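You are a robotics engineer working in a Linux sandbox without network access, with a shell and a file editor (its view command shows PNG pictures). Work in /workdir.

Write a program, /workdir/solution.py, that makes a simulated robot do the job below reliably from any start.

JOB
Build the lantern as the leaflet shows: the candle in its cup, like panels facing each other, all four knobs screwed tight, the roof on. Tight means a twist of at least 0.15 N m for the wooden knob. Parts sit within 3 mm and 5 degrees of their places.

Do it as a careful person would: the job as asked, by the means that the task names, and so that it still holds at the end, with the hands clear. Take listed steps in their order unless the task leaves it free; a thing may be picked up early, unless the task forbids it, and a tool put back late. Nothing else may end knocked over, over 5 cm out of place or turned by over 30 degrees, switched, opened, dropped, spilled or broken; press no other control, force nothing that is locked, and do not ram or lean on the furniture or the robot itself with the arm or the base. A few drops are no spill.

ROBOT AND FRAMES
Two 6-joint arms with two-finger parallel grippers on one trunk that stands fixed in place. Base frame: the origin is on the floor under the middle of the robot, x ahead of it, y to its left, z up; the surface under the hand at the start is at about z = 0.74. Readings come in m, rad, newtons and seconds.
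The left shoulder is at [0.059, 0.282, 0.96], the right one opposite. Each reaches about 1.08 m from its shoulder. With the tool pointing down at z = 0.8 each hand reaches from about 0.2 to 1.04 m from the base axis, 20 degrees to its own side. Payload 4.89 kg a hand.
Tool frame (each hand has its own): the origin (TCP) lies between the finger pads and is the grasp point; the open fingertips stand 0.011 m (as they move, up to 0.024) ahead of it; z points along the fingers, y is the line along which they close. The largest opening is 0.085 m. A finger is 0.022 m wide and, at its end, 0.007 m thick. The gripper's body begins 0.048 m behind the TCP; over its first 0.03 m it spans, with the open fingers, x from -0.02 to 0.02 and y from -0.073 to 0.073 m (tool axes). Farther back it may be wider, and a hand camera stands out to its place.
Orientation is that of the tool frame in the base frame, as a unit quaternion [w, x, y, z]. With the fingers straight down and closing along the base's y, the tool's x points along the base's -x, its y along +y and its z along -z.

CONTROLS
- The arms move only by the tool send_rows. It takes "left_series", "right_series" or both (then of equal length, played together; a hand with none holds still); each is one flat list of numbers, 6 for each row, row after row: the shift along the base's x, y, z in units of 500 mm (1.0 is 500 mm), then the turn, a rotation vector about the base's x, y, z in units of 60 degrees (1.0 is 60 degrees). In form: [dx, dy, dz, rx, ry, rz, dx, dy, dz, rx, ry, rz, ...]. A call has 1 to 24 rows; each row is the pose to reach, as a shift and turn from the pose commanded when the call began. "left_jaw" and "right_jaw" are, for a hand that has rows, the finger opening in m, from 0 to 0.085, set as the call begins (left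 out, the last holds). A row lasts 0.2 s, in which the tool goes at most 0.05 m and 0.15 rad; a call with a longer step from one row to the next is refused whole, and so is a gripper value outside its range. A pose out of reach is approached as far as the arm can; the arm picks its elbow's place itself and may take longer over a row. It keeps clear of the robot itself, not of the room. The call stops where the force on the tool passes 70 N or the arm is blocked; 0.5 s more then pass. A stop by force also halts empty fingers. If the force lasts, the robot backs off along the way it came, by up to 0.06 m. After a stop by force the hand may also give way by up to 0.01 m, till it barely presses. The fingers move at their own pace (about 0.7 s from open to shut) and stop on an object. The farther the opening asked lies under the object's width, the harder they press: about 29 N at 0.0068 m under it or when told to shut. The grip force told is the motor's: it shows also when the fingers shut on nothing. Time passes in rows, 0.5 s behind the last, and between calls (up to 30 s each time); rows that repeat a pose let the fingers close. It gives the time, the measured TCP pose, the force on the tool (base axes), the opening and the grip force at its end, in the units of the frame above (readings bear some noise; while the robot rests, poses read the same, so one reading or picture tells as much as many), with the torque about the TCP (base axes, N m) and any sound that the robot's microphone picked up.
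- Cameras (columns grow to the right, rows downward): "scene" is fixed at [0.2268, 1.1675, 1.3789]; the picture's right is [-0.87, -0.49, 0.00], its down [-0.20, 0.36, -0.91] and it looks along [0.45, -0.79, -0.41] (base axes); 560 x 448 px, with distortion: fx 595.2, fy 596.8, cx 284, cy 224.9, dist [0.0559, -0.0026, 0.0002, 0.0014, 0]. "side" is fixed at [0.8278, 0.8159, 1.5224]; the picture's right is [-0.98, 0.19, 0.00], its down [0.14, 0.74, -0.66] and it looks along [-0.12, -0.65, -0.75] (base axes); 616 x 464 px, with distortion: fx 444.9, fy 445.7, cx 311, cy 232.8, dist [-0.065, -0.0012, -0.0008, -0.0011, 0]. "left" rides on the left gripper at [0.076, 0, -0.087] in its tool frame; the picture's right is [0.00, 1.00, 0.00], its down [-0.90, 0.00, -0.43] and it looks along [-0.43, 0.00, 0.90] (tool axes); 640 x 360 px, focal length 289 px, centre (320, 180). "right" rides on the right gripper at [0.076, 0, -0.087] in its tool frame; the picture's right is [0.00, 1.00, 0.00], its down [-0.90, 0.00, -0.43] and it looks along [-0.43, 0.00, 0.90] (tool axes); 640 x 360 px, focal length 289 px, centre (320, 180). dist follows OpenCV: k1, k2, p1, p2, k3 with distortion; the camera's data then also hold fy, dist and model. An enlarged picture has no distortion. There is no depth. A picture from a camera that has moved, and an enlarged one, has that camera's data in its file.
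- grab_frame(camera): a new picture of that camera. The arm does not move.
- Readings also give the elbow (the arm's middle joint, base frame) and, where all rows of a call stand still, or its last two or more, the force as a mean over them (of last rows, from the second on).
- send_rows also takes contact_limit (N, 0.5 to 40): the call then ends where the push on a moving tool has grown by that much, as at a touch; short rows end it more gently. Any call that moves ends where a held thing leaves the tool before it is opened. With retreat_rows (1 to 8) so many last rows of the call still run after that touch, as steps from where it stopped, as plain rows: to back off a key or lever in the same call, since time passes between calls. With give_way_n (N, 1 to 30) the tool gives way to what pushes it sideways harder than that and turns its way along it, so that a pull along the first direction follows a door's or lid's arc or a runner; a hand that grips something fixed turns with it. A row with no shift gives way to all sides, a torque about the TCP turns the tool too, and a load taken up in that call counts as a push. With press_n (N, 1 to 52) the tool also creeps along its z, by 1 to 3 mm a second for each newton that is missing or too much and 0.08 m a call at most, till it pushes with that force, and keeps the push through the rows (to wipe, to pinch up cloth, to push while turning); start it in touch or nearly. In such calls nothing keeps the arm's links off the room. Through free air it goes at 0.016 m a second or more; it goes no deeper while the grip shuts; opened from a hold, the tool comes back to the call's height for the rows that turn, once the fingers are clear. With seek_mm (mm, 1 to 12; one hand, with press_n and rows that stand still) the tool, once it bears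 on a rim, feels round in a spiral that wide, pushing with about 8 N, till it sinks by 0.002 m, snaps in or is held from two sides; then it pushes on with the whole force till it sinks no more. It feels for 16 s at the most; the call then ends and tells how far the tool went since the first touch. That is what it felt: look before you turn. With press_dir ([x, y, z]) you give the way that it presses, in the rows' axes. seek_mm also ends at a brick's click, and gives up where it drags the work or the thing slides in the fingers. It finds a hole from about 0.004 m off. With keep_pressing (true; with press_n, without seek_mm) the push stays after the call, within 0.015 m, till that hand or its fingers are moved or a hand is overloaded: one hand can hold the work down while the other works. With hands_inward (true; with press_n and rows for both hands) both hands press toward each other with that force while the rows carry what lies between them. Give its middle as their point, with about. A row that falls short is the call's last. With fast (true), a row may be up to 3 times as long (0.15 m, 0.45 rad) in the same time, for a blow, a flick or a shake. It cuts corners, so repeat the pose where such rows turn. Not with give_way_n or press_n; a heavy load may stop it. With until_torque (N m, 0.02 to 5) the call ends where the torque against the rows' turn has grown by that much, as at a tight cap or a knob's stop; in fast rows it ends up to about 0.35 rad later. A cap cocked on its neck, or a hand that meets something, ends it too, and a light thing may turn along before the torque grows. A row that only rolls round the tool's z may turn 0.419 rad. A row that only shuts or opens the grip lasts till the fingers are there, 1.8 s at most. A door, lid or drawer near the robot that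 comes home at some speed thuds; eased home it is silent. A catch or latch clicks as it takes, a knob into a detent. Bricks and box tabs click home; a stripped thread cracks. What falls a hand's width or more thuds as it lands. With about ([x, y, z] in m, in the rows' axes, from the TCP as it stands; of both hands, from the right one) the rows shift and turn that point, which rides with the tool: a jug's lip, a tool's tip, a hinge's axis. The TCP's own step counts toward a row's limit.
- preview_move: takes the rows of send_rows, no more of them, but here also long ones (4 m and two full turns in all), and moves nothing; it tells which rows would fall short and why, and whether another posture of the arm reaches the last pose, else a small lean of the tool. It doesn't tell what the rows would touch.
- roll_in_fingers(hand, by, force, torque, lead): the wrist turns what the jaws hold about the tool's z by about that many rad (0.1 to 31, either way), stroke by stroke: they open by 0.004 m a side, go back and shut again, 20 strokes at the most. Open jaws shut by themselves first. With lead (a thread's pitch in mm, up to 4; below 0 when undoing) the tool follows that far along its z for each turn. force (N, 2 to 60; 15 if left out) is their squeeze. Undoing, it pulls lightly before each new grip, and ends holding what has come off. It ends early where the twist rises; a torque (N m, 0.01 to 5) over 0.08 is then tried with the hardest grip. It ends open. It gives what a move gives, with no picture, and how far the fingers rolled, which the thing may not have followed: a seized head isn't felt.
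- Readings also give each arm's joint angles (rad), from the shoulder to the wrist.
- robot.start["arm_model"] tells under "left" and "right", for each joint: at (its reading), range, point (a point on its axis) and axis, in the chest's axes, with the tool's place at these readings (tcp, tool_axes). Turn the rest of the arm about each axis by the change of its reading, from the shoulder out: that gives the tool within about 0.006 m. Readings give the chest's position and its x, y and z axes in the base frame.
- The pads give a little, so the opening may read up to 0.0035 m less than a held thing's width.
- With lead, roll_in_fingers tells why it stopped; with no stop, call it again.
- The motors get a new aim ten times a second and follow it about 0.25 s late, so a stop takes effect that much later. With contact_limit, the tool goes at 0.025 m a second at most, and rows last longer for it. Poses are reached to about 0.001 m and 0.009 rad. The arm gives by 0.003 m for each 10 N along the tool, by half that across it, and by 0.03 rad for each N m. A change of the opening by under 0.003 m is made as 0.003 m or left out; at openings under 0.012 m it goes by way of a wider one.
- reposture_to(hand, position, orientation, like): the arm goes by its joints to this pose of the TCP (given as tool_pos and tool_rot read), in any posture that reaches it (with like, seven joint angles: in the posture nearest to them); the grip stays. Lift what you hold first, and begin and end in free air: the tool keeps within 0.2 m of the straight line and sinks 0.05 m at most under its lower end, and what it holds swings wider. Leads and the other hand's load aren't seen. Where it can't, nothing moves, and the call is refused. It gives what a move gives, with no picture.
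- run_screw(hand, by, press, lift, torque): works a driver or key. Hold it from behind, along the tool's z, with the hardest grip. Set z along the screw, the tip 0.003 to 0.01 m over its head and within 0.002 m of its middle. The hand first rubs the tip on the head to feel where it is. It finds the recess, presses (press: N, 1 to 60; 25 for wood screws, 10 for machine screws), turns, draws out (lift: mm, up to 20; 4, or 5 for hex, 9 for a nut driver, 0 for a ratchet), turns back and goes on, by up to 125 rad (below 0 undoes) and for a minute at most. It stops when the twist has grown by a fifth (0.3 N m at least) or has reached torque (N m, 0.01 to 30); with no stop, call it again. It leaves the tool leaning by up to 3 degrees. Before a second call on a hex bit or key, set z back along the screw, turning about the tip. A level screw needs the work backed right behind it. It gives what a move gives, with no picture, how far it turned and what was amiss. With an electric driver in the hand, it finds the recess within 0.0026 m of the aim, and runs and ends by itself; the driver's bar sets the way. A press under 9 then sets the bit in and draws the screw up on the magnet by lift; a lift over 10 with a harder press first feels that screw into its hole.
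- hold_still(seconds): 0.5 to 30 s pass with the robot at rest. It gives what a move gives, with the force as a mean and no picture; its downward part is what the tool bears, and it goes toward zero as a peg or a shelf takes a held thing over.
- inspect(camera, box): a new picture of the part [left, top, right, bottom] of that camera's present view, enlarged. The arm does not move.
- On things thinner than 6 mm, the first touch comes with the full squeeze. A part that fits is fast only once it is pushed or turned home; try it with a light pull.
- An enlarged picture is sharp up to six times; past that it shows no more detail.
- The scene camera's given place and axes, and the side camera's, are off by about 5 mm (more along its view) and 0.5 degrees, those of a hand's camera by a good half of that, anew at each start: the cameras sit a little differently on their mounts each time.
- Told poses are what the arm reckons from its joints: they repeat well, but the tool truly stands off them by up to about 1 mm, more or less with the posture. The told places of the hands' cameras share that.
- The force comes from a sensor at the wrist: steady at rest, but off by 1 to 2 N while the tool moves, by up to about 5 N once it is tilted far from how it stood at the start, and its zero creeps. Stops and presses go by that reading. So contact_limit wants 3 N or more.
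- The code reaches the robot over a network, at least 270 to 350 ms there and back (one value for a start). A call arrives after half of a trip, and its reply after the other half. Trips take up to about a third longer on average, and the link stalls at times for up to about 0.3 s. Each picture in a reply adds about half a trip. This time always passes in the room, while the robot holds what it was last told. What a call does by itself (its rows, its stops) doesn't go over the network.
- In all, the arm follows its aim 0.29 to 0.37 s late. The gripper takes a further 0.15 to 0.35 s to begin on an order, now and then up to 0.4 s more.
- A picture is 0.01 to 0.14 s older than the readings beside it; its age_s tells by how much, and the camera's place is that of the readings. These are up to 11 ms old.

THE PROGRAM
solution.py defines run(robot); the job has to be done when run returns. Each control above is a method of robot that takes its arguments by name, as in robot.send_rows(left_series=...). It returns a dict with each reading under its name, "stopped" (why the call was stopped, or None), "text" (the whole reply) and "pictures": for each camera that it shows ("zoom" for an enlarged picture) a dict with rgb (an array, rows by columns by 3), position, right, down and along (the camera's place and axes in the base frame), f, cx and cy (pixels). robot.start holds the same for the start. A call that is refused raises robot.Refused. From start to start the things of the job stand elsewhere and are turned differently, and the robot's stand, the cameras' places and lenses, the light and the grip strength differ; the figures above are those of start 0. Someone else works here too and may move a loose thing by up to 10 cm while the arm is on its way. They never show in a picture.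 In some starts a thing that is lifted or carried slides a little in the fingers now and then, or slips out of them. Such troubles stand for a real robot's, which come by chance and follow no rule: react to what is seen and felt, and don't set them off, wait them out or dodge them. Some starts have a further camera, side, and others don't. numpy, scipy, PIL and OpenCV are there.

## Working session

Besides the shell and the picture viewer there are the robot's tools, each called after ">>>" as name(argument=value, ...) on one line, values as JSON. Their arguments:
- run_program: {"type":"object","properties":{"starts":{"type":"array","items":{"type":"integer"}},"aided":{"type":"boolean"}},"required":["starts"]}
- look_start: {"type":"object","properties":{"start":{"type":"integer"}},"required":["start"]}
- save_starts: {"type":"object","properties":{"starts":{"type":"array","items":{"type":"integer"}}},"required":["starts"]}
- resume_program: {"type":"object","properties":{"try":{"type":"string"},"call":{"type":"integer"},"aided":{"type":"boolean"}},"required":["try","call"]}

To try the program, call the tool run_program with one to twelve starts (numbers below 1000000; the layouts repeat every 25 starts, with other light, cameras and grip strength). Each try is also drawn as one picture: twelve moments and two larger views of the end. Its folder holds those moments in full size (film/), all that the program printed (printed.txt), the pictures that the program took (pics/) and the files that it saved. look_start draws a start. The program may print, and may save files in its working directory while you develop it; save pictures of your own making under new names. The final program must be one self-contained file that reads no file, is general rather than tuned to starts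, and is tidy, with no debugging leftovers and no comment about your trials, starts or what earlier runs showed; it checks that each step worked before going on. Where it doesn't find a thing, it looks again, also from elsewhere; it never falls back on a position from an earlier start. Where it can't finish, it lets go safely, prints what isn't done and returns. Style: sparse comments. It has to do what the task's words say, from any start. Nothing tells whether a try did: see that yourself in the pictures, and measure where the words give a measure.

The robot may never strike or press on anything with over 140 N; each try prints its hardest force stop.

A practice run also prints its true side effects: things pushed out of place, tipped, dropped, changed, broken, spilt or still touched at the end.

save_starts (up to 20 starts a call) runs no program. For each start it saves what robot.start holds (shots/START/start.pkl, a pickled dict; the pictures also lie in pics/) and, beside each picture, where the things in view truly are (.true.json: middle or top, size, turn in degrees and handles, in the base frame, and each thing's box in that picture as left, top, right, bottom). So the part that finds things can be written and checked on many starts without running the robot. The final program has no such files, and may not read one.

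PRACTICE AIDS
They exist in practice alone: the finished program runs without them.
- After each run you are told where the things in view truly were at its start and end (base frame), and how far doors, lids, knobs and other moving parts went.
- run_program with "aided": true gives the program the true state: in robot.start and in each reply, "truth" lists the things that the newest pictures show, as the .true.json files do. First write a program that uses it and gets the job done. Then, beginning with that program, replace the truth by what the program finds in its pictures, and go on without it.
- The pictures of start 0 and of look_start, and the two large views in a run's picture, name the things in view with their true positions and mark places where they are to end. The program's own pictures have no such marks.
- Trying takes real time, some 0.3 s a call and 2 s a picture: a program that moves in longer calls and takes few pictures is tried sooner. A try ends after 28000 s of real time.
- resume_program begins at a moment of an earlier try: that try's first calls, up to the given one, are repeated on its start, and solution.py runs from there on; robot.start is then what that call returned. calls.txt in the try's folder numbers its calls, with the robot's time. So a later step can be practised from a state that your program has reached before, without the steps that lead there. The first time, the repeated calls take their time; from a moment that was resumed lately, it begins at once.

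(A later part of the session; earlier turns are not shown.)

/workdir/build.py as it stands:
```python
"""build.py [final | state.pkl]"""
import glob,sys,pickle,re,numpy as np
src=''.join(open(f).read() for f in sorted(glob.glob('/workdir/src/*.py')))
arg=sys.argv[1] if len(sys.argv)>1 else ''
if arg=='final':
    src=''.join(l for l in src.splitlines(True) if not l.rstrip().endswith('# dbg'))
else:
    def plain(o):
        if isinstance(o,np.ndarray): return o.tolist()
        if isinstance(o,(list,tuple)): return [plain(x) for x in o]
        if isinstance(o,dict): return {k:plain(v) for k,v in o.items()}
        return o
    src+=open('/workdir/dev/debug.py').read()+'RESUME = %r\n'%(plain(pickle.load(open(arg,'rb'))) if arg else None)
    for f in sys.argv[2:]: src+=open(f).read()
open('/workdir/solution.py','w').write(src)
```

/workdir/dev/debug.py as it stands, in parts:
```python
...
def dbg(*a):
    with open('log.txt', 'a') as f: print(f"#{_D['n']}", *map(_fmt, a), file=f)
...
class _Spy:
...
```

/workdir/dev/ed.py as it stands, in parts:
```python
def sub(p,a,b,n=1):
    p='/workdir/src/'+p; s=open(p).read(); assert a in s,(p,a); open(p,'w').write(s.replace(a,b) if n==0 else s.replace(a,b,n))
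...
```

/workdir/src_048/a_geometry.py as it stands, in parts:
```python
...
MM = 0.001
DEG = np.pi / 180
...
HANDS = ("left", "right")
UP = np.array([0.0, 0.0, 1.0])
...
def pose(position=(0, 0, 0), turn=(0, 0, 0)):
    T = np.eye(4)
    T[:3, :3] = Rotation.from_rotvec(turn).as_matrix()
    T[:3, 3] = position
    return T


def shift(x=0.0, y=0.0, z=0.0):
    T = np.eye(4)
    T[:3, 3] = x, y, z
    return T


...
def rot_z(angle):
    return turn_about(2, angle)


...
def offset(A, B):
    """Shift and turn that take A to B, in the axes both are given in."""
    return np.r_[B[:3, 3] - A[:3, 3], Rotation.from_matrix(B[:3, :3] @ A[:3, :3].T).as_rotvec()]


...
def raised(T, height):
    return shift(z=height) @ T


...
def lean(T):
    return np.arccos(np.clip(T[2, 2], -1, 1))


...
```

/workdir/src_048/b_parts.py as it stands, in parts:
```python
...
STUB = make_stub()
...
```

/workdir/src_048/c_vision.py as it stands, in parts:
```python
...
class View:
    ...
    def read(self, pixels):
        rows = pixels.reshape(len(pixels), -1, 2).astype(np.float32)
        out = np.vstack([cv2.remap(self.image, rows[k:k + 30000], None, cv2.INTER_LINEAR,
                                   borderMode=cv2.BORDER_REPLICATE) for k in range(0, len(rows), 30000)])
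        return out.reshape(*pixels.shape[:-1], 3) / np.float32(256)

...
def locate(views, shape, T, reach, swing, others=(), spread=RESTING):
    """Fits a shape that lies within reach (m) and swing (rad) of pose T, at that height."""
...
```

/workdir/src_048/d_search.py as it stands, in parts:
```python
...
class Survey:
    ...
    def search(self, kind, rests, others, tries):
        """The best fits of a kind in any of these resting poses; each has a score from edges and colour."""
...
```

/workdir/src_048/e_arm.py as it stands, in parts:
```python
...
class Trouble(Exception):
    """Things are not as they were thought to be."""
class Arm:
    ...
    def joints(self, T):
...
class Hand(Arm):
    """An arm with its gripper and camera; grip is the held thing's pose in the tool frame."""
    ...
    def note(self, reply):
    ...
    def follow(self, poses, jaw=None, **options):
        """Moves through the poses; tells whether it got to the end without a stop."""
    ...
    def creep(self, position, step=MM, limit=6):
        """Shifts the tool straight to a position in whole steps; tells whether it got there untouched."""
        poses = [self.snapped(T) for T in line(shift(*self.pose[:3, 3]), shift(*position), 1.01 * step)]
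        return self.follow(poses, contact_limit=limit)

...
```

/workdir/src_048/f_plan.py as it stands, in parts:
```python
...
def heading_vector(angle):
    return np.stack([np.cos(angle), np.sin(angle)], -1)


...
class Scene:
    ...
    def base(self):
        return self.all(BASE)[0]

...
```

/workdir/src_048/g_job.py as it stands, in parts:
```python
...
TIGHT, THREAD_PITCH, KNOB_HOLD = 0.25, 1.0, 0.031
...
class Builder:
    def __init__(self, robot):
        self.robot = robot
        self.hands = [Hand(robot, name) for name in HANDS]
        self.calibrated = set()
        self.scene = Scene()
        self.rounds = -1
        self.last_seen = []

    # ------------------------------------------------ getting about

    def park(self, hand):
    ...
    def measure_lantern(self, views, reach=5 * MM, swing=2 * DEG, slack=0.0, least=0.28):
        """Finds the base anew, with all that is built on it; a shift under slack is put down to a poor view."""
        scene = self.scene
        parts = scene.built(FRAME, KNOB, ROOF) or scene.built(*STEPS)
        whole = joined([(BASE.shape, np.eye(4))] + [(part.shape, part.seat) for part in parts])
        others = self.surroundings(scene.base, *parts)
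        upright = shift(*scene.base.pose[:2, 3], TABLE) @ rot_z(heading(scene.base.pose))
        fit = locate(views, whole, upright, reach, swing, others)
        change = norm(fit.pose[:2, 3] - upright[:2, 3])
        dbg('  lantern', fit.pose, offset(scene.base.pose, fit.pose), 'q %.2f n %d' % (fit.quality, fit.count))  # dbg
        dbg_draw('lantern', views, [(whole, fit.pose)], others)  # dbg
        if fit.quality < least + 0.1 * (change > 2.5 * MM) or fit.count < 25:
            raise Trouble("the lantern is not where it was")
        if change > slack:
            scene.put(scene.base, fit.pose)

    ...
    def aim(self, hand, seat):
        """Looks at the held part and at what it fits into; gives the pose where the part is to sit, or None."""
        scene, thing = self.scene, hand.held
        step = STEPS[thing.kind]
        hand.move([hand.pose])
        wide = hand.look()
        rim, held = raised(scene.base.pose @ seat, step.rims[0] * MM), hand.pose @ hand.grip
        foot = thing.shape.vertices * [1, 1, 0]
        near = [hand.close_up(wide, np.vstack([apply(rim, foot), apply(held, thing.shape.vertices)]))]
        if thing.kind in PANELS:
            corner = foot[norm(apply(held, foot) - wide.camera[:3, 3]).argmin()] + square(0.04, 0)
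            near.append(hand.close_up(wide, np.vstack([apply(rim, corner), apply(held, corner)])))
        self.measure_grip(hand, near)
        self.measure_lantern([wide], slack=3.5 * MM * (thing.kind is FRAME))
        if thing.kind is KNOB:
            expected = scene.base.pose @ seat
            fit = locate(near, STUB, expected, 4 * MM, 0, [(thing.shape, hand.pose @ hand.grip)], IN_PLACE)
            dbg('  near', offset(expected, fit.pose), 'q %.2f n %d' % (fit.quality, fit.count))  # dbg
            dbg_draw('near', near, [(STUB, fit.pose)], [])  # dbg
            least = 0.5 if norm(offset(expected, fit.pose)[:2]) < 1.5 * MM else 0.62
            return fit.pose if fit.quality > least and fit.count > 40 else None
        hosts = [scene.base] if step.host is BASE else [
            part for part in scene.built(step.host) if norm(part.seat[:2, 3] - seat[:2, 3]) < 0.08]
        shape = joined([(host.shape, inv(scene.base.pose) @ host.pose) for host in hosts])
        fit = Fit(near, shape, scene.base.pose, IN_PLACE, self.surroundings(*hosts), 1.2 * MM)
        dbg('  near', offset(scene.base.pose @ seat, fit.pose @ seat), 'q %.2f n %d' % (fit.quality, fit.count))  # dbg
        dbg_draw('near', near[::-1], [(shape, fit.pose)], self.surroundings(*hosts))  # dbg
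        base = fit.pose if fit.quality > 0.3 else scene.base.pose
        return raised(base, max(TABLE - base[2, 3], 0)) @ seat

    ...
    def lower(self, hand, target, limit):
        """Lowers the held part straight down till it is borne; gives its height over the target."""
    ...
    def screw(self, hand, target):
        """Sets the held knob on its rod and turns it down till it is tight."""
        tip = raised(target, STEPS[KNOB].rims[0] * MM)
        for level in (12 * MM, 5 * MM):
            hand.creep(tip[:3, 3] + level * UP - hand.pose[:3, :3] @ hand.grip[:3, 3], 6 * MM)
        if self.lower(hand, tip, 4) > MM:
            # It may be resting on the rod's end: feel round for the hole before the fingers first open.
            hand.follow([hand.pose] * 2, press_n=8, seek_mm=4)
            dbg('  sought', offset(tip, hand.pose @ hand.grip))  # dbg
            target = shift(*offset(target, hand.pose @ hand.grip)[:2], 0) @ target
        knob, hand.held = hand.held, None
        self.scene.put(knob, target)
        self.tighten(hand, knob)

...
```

```bash
cd /workdir && cat > exp/knobpress.py <<'EOF'
def run(robot):
    robot=_Spy(robot); name=[n for n in HANDS if 0.02<robot.start[n+'_grip_width']<0.03][0]; h=Hand(robot,name); p0=h.pose[:3,3].copy()
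    rel=lambda: ((h.pose[:3,3]-p0)*1000).round(1)
    c=np.array([-0.3,-0.5,0])*MM+p0
    for off in [(0,0),(2,0),(0,2),(-2,-2),(3,0),(0,-3),(-3,0),(0,3),(3,2),(-4,0),(0,-4)]:
        top=c+np.r_[off,0]*MM
        h.creep(top, MM, 20); f=h.force
        h.creep(top-8*MM*UP, MM, 4); a=rel()
        P=h.pose
        ring=[P@shift(*2*MM*heading_vector(t),0) for t in np.linspace(0,2*np.pi,15)]
        h.follow([P]*3+ring+[P]*3,press_n=6); b=rel()
        print(off,'stop',a,'ring',b,(h.force-f).round(1),'tilt %.1f'%(180-lean(h.pose)/DEG),(h.stopped or '')[:30])
        if b[2]<-3.35: c=h.pose[:3,3]*[1,1,0]+p0*UP
        h.creep(h.pose[:3,3]*[1,1,0]+p0*UP, 2*MM, 30)
EOF
grep -n -A2 "def heading_vector" src/a_geometry.py; python3 build.py '' exp/knobpress.py
```

```text
(no output)
```

>>> resume_program(try="runs/049_start124", call=358)

```text
start 124: the program ran to its end; ended at 931 s after 44 calls; force stops 0; side effects: ln knob3 is still touched; picture: runs/053_start124/film.png
truly, at the start (base frame, m): lantern base middle [0.928, -0.083, 0.815], turned -103.0 degrees; candle cup middle [0.66, -0.351, 0.749], turned -83.0 degrees; flameless candle middle [0.759, -0.1, 0.778], turned 88.0 degrees; corner post middle [0.668, 0.168, 0.795], turned -76.0 degrees; corner post middle [0.782, 0.29, 0.795], turned -108.0 degrees; corner post middle [0.881, 0.263, 0.795], turned -116.0 degrees; corner post middle [0.916, 0.206, 0.795], turned -74.0 degrees; arched panel middle [0.762, 0.115, 0.799], turned -90.0 degrees; crossed panel middle [0.804, 0.115, 0.799], turned -90.0 degrees; arched panel middle [0.846, 0.115, 0.799], turned -90.0 degrees; crossed panel middle [0.888, 0.115, 0.799], turned -90.0 degrees; top frame middle [0.806, -0.338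, 0.746], turned -102.0 degrees; lantern roof middle [0.754, -0.544, 0.771], turned 37.0 degrees; wooden knob middle [1.116, -0.501, 0.753], turned -174.0 degrees; wooden knob middle [0.947, -0.329, 0.753], turned 169.0 degrees; wooden knob middle [0.964, -0.255, 0.753], turned 168.0 degrees
truly, at the end (base frame, m): lantern base middle [0.677, -0.073, 0.815], turned -138.0 degrees; candle cup middle [0.677, -0.074, 0.771], turned -116.0 degrees; flameless candle middle [0.677, -0.073, 0.804], turned 55.0 degrees; corner post middle [0.682, 0.003, 0.817], turned -48.0 degrees; corner post middle [0.601, -0.069, 0.817], turned -138.0 degrees; corner post middle [0.673, -0.149, 0.817], turned -138.0 degrees; corner post middle [0.753, -0.078, 0.817], turned -138.0 degrees; arched panel middle [0.637, -0.11, 0.819], turned -48.0 degrees; crossed panel middle [0.642, -0.034, 0.819], turned 42.0 degrees; arched panel middle [0.718, -0.038, 0.819], turned -48.0 degrees; crossed panel middle [0.713, -0.114, 0.819], turned -138.0 degrees; top frame middle [0.678, -0.073, 0.878], turned -48.0 degrees; lantern roof middle [0.754, -0.544, 0.771], turned 37.0 degrees; wooden knob middle [1.116, -0.501, 0.753], turned -174.0 degrees; wooden knob middle [0.947, -0.329, 0.753], turned 169.0 degrees; wooden knob middle [0.964, -0.255, 0.753], turned 168.0 degrees
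(0, 0) stop [-0.9 -0.2 -3.5] ring [-1.  -0.3 -3.6] [-1.   4.2  6.7] tilt 0.6 
(2, 0) stop [ 0.4 -0.8 -3. ] ring [ 0.4 -0.9 -3.1] [-2.3 -2.4  5.9] tilt 0.6 
(0, 2) stop [-0.5  2.8 -2.8] ring [-1.4  2.9 -3.1] [-1.9 -1.5  7.9] tilt 0.5 
(-2, -2) stop [-2.7 -1.4 -2.9] ring [-1.5 -1.6 -3.8] [2.1 1.3 7. ] tilt 0.7 
(3, 0) stop [ 0.5 -1.8 -3.1] ring [-0.1 -1.9 -4. ] [-2.6 -1.7  6.4] tilt 0.5 
(0, -3) stop [ 0.4 -4.5 -3.3] ring [ 0.1 -3.4 -4. ] [-0.2  4.4  8.1] tilt 0.5 
(-3, 0) stop [-2.6 -3.8 -4.1] ring [-1.9 -4.1 -4.3] [-4.1 -2.   7.2] tilt 0.4 
(0, 3) stop [-1.7 -0.7 -3.4] ring [-1.7 -3.9 -4.4] [-3.6 -9.1  9.6] tilt 0.6 
(3, 2) stop [ 1.6 -0.7 -3.8] ring [ 1.3 -4.  -4.5] [-3.6 -4.5  7.1] tilt 0.5 
(-4, 0) stop [-1.9 -2.4 -4. ] ring [-0.5 -4.2 -4.7] [ 3.1 -6.4  6.2] tilt 0.9 
(0, -4) stop [-0.2 -6.7 -4.2] ring [-1.  -5.6 -4.8] [-2.6  1.5  6.5] tilt 0.5
```

```bash
cd /workdir && cat > exp/knobpress.py <<'EOF'
def run(robot):
    robot=_Spy(robot); name=[n for n in HANDS if 0.02<robot.start[n+'_grip_width']<0.03][0]; h=Hand(robot,name); p0=h.pose[:3,3].copy()
    rel=lambda: ((h.pose[:3,3]-p0)*1000).round(1)
    print('roll',h.joints(h.pose)[5].round(2),h.joints(h.pose@rot_z(0.3))[5].round(2))
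    c=np.array([-0.3,-0.5,0])*MM+p0
    for off in [(3,0),(0,3),(2,2),(0,0)]:
        top=c+np.r_[off,0]*MM
        h.creep(top, MM, 20); f=h.force
        h.creep(top-8*MM*UP, MM, 4); a=rel()
        h.follow([h.pose]*3,press_n=6); b=rel(); fb=(h.force-f).round(1)
        P=h.pose
        h.follow([P@rot_z(0.35*k) for k in range(1,9)]+[P@rot_z(2.8)]*2,press_n=6); d=rel()
        print(off,'stop',a,'press',b,fb,'turn',d,(h.force-f).round(1),'tilt %.1f'%(180-lean(h.pose)/DEG),(h.stopped or '')[:30])
        if b[2]-d[2]>0.25: break
        h.creep(h.pose[:3,3]*[1,1,0]+p0*UP, 2*MM, 30)
        P=h.pose; h.follow([P@rot_z(-0.35*k) for k in range(1,9)])
    r=h.note(robot.roll_in_fingers(hand=name, by=10, force=15, torque=TIGHT, lead=1.0)); print(rel(),h.opening)
    print([l[:150] for l in r['text'].split('\n') if not l.startswith(('left', 'right', 'chest'))])
EOF
python3 build.py '' exp/knobpress.py
```

```text
(no output)
```

>>> resume_program(try="runs/049_start124", call=358)

```text
start 124: the program ran to its end; ended at 849 s after 11 calls; force stops 0; side effects: none; picture: runs/054_start124/film.png
truly, at the start (base frame, m): lantern base middle [0.928, -0.083, 0.815], turned -103.0 degrees; candle cup middle [0.66, -0.351, 0.749], turned -83.0 degrees; flameless candle middle [0.759, -0.1, 0.778], turned 88.0 degrees; corner post middle [0.668, 0.168, 0.795], turned -76.0 degrees; corner post middle [0.782, 0.29, 0.795], turned -108.0 degrees; corner post middle [0.881, 0.263, 0.795], turned -116.0 degrees; corner post middle [0.916, 0.206, 0.795], turned -74.0 degrees; arched panel middle [0.762, 0.115, 0.799], turned -90.0 degrees; crossed panel middle [0.804, 0.115, 0.799], turned -90.0 degrees; arched panel middle [0.846, 0.115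, 0.799], turned -90.0 degrees; crossed panel middle [0.888, 0.115, 0.799], turned -90.0 degrees; top frame middle [0.806, -0.338, 0.746], turned -102.0 degrees; lantern roof middle [0.754, -0.544, 0.771], turned 37.0 degrees; wooden knob middle [1.116, -0.501, 0.753], turned -174.0 degrees; wooden knob middle [0.947, -0.329, 0.753], turned 169.0 degrees; wooden knob middle [0.964, -0.255, 0.753], turned 168.0 degrees
truly, at the end (base frame, m): lantern base middle [0.678, -0.068, 0.815], turned -138.0 degrees; candle cup middle [0.677, -0.069, 0.771], turned -116.0 degrees; flameless candle middle [0.676, -0.069, 0.804], turned 55.0 degrees; corner post middle [0.682, 0.008, 0.817], turned -48.0 degrees; corner post middle [0.601, -0.064, 0.817], turned -138.0 degrees; corner post middle [0.673, -0.145, 0.817], turned -138.0 degrees; corner post middle [0.754, -0.073, 0.817], turned -138.0 degrees; arched panel middle [0.637, -0.104, 0.819], turned -48.0 degrees; crossed panel middle [0.642, -0.029, 0.819], turned 42.0 degrees; arched panel middle [0.719, -0.032, 0.819], turned -48.0 degrees; crossed panel middle [0.713, -0.109, 0.819], turned -138.0 degrees; top frame middle [0.677, -0.068, 0.878], turned -48.0 degrees; lantern roof middle [0.754, -0.544, 0.771], turned 37.0 degrees; wooden knob middle [1.116, -0.501, 0.753], turned -174.0 degrees; wooden knob middle [0.947, -0.329, 0.753], turned 169.0 degrees; wooden knob middle [0.964, -0.255, 0.753], turned 168.0 degrees
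roll 0.28 0.58
(3, 0) stop [ 2.2 -0.6 -3. ] press [ 2.3 -0.5 -3.1] [-0.4 -0.7  8.6] turn [ 2.5 -1.  -3. ] [-0.1 -1.8  8.6] tilt 0.5 
(0, 3) stop [-0.6  2.7 -3. ] press [-0.5  2.8 -3.1] [-1.3  0.3  8.9] turn [-0.1  2.4 -3.6] [1.  2.1 9.6] tilt 1.0 
[ 0.3  1.7 -6.5] 0.0
['clock: 848.5', 'heard: thud', 'fingers rolled: 0.0', 'strokes: 0', 'stopped: the grip shut on nothing']
```

```bash
cd /workdir && cat > dev/knobs4.py <<'EOF'
import glob,re,numpy as np,sys
rows=[];tags=[]
num=lambda l:[float(x) for x in re.findall(r'-?\d+\.\d+',l)]
def tcp(l): return [float(x) for x in re.search(r'\((\S+) (\S+) (\S+)\|',l).groups()]
for d in sorted(glob.glob('/workdir/runs/0*_start*')):
    run=d.split('/')[-1]
    if not int(sys.argv[1])<=int(run[:3])<50 and int(run[:3])<55: continue
    try: L=open(d+'/log.txt').read().splitlines()
    except: continue
    for i,l in enumerate(L):
        if '  lowered' in l and i+2<len(L) and ('fingers rolled' in L[i+1] or 'first touch' in L[i+1]):
            zs=[tcp(x)[2] for x in L[:i] if '  lantern' in x]
            if len(zs)<8: continue
            e=num(l)[2]
            rows.append((e, e+zs[-1]-np.median(zs), e+zs[-1]-np.median(zs[-5:]), e+zs[-1]-np.median(zs[-3:]), e+zs[-1]-zs[-2], e+zs[-1]-741.2, e+(zs[-1]-np.median(zs))/2, np.median(zs)))
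            tags.append((run,l.split()[0],np.round(zs[-6:],1).tolist(),'LOST' if 'nothing' in L[i+1] else ''))
A=np.array(rows); print(len(A))
for k,n in enumerate('est all last5 last3 prev const half med'.split()): print(n.ljust(7), np.percentile(A[:,k],[0,2,10,50,90,98,100]).round(2), A[:,k].std().round(2))
for r,t in zip(A,tags):
    if r[0]>1.9 or t[3]: print(r[:6].round(1),*t)
EOF
python3 dev/knobs4.py 26
```

```text
190
est     [-0.83 -0.35 -0.1   0.46  1.3   2.49  3.32] 0.66
all     [-0.51 -0.15  0.22  0.72  1.43  2.46  3.13] 0.59
last5   [-0.33 -0.15  0.01  0.53  1.11  2.28  2.53] 0.49
last3   [-0.53 -0.21  0.01  0.51  1.21  2.25  2.47] 0.53
prev    [-0.53 -0.33 -0.05  0.52  1.28  2.08  2.43] 0.56
const   [-1.19 -0.5  -0.1   0.49  1.29  2.17  3.23] 0.6
half    [-0.34 -0.09  0.16  0.6   1.2   2.49  2.86] 0.54
med     [739.9  740.   740.4  740.92 741.6  742.02 742.1 ] 0.46
[2.3 2.7 2.3 2.3 2.4 2.5] 027_start53 #469 [740.8, 740.7, 741.8, 741.4, 741.3, 741.4] 
[2.5 1.9 2.1 2.5 1.9 1.5] 027_start63 #439 [740.6, 740.6, 740.6, 739.9, 740.8, 740.2] LOST
[2.3 3.1 2.5 2.4 2.4 3.2] 027_start65 #506 [742.4, 740.9, 741.2, 741.9, 742.0, 742.1] 
[2.3 2.2 2.  2.  2.  1.2] 034_start87 #833 [740.0, 740.8, 740.4, 740.5, 740.4, 740.1] 
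[2.3 2.8 2.3 1.9 1.7 2.4] 041_start105 #416 [741.8, 741.3, 741.3, 741.7, 741.9, 741.3] LOST
[2.8 0.7 0.6 1.  0.1 1.6] 041_start106 #367 [742.2, 742.2, 742.4, 741.8, 742.7, 740.0] 
[3.3 1.8 2.3 2.3 2.3 2.2] 047_start109 #363 [743.0, 739.7, 742.5, 741.3, 741.1, 740.1] 
[2.6 2.4 0.8 0.8 0.8 1.2] 047_start111 #765 [742.0, 741.7, 741.5, 742.0, 741.6, 739.8] 
[3.3 2.4 1.  1.  0.3 1.2] 049_start123 #333 [740.0, 740.3, 742.2, 741.4, 742.1, 739.1] 
[0.5 2.  0.7 0.5 0.7 1.1] 049_start123 #381 [742.1, 739.1, 741.6, 742.9, 741.6, 741.8] LOST
```

```bash
cd /workdir && python3 - <<'EOF'
exec(open('dev/ed.py').read())
sub('g_job.py','''        self.last_seen = []

    # ------------------------------------------------ getting about''','''        self.last_seen = []
        self.base_heights = collections.deque(maxlen=5)

    # ------------------------------------------------ getting about''')
sub('g_job.py','''            raise Trouble("the lantern is not where it was")
        if change > slack:''','''            raise Trouble("the lantern is not where it was")
        self.base_heights.append(fit.pose[2, 3])
        if change > slack:''')
sub('g_job.py','''            expected = scene.base.pose @ seat
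            fit = locate(near, STUB''','''            expected = raised(scene.base.pose @ seat, np.median(self.base_heights) - scene.base.pose[2, 3])
            fit = locate(near, STUB''')
sub('g_job.py','''        if self.lower(hand, tip, 4) > MM:
            # It may be resting on the rod's end: feel round for the hole before the fingers first open.
''','''        self.lower(hand, tip, 4)
        hand.follow([hand.pose] * 3, press_n=4)
        dbg('  pressed', offset(tip, hand.pose @ hand.grip))  # dbg
        if offset(tip, hand.pose @ hand.grip)[2] > 1.4 * MM:
            # It may be resting on the rod's end: feel round for the hole before the fingers first open.
''')
EOF
grep -n -A8 "^def offset" src/a_geometry.py; grep -n -A16 "def screw" src/g_job.py
cat > exp/knobpress.py <<'EOF'
def run(robot):
    robot=_Spy(robot); name=[n for n in HANDS if 0.02<robot.start[n+'_grip_width']<0.03][0]; h=Hand(robot,name); p0=h.pose[:3,3].copy()
    rel=lambda: ((h.pose[:3,3]-p0)*1000).round(1)
    for off in [(0,0,-1),(0,0,-2),(0,0,-3),(-1,-1,-1),(-2,0,-2)]:
        h.creep(p0+np.array(off)*MM*[1,1,0], MM, 20); f=h.force
        h.creep(p0+np.array(off)*MM, MM, 4); a=rel()
        h.follow([h.pose]*3,press_n=4)
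        print(off,'stop',a,'press',rel(),(h.force-f).round(1),(h.stopped or '')[:30])
        if off[0]>-2: h.creep(h.pose[:3,3]*[1,1,0]+p0*UP, 2*MM, 30)
    for by in (10,31,31):
        r=h.note(robot.roll_in_fingers(hand=name, by=by, force=15, torque=TIGHT, lead=1.0)); print(rel(),h.opening)
        print([l[:150] for l in r['text'].split('\n') if not l.startswith(('left', 'right', 'chest'))])
        if h.stopped: break
EOF
python3 build.py '' exp/knobpress.py
```

```text
69:def offset(A, B):
70-    """Shift and turn that take A to B, in the axes both are given in."""
71-    return np.r_[B[:3, 3] - A[:3, 3], Rotation.from_matrix(B[:3, :3] @ A[:3, :3].T).as_rotvec()]
72-
73-
74-def moved(T, twist):
75-    out = pose(turn=twist[3:]) @ T
76-    out[:3, 3] = T[:3, 3] + twist[:3]
77-    return out
562:    def screw(self, hand, target):
563-        """Sets the held knob on its rod and turns it down till it is tight."""
564-        tip = raised(target, STEPS[KNOB].rims[0] * MM)
565-        for level in (12 * MM, 5 * MM):
566-            hand.creep(tip[:3, 3] + level * UP - hand.pose[:3, :3] @ hand.grip[:3, 3], 6 * MM)
567-        self.lower(hand, tip, 4)
568-        hand.follow([hand.pose] * 3, press_n=4)
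569-        dbg('  pressed', offset(tip, hand.pose @ hand.grip))  # dbg
570-        if offset(tip, hand.pose @ hand.grip)[2] > 1.4 * MM:
571-            # It may be resting on the rod's end: feel round for the hole before the fingers first open.
572-            hand.follow([hand.pose] * 2, press_n=8, seek_mm=4)
573-            dbg('  sought', offset(tip, hand.pose @ hand.grip))  # dbg
574-            target = shift(*offset(target, hand.pose @ hand.grip)[:2], 0) @ target
575-        knob, hand.held = hand.held, None
576-        self.scene.put(knob, target)
577-        self.tighten(hand, knob)
578-
```

>>> resume_program(try="runs/049_start124", call=358)

```text
start 124: the program ran to its end; ended at 999 s after 22 calls; force stops 0; side effects: none; picture: runs/055_start124/film.png
truly, at the start (base frame, m): lantern base middle [0.928, -0.083, 0.815], turned -103.0 degrees; candle cup middle [0.66, -0.351, 0.749], turned -83.0 degrees; flameless candle middle [0.759, -0.1, 0.778], turned 88.0 degrees; corner post middle [0.668, 0.168, 0.795], turned -76.0 degrees; corner post middle [0.782, 0.29, 0.795], turned -108.0 degrees; corner post middle [0.881, 0.263, 0.795], turned -116.0 degrees; corner post middle [0.916, 0.206, 0.795], turned -74.0 degrees; arched panel middle [0.762, 0.115, 0.799], turned -90.0 degrees; crossed panel middle [0.804, 0.115, 0.799], turned -90.0 degrees; arched panel middle [0.846, 0.115, 0.799], turned -90.0 degrees; crossed panel middle [0.888, 0.115, 0.799], turned -90.0 degrees; top frame middle [0.806, -0.338, 0.746], turned -102.0 degrees; lantern roof middle [0.754, -0.544, 0.771], turned 37.0 degrees; wooden knob middle [1.116, -0.501, 0.753], turned -174.0 degrees; wooden knob middle [0.947, -0.329, 0.753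], turned 169.0 degrees; wooden knob middle [0.964, -0.255, 0.753], turned 168.0 degrees
truly, at the end (base frame, m): lantern base middle [0.679, -0.068, 0.815], turned -138.0 degrees; candle cup middle [0.678, -0.069, 0.771], turned -117.0 degrees; flameless candle middle [0.677, -0.069, 0.804], turned 54.0 degrees; corner post middle [0.683, 0.008, 0.817], turned -49.0 degrees; corner post middle [0.602, -0.064, 0.817], turned -138.0 degrees; corner post middle [0.674, -0.145, 0.817], turned -138.0 degrees; corner post middle [0.755, -0.073, 0.817], turned -139.0 degrees; arched panel middle [0.637, -0.104, 0.819], turned -48.0 degrees; crossed panel middle [0.642, -0.029, 0.819], turned 42.0 degrees; arched panel middle [0.719, -0.033, 0.819], turned -48.0 degrees; crossed panel middle [0.714, -0.109, 0.819], turned -139.0 degrees; top frame middle [0.678, -0.068, 0.878], turned -48.0 degrees; lantern roof middle [0.754, -0.544, 0.771], turned 37.0 degrees; wooden knob middle [1.116, -0.501, 0.753], turned -174.0 degrees; wooden knob middle [0.947, -0.329, 0.753], turned 169.0 degrees; wooden knob middle [0.964, -0.255, 0.753], turned 168.0 degrees
(0, 0, -1) stop [-0.3 -0.1 -0.9] press [-0.4  0.4 -3.9] [-1.5  0.5  4.5] 
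(0, 0, -2) stop [ 0.   0.  -1.9] press [-0.1  0.  -3.6] [-1.2 -0.5  8.8] 
(0, 0, -3) stop [-0.1 -0.1 -3.2] press [ 0.2 -0.1 -3.6] [-3.   0.8  6.9] 
(-1, -1, -1) stop [-0.8 -0.7 -0.7] press [-0.4 -0.4 -3.6] [-0.2  3.9  6.7] 
(-2, 0, -2) stop [-1.2  0.1 -2.4] press [-1.5  0.  -3.6] [-1.2 -1.1  6.9] 
[-0.5 -0.6 -4.9] 0.0384
['clock: 880.5', 'fingers rolled: 10.001', 'strokes: 5']
[ 0.  -0.4 -7.9] 0.0384
['clock: 948.0', 'fingers rolled: 17.453', 'strokes: 7']
[ 0.  -0.3 -9.1] 0.0384
['clock: 998.9', 'fingers rolled: 8.657', 'strokes: 5', 'stopped: the twist at the wrist rose to the torque asked for']
```

```bash
cd /workdir && sed -i "s/if '  lowered' in l and i+2/if ('  lowered' in l or '  pressed' in l) and i+2/" dev/knobs2.py dev/knobs4.py && python3 build.py && python3 dev/mock.py 3 2>&1 | tail -3
```

```text
3 ok cpu 10 rows 1841 base (733.3 12.5 740.0|142.0 t0.0) str 0.0 pulls 1 blk [] staged [] maxcost 1.26
```

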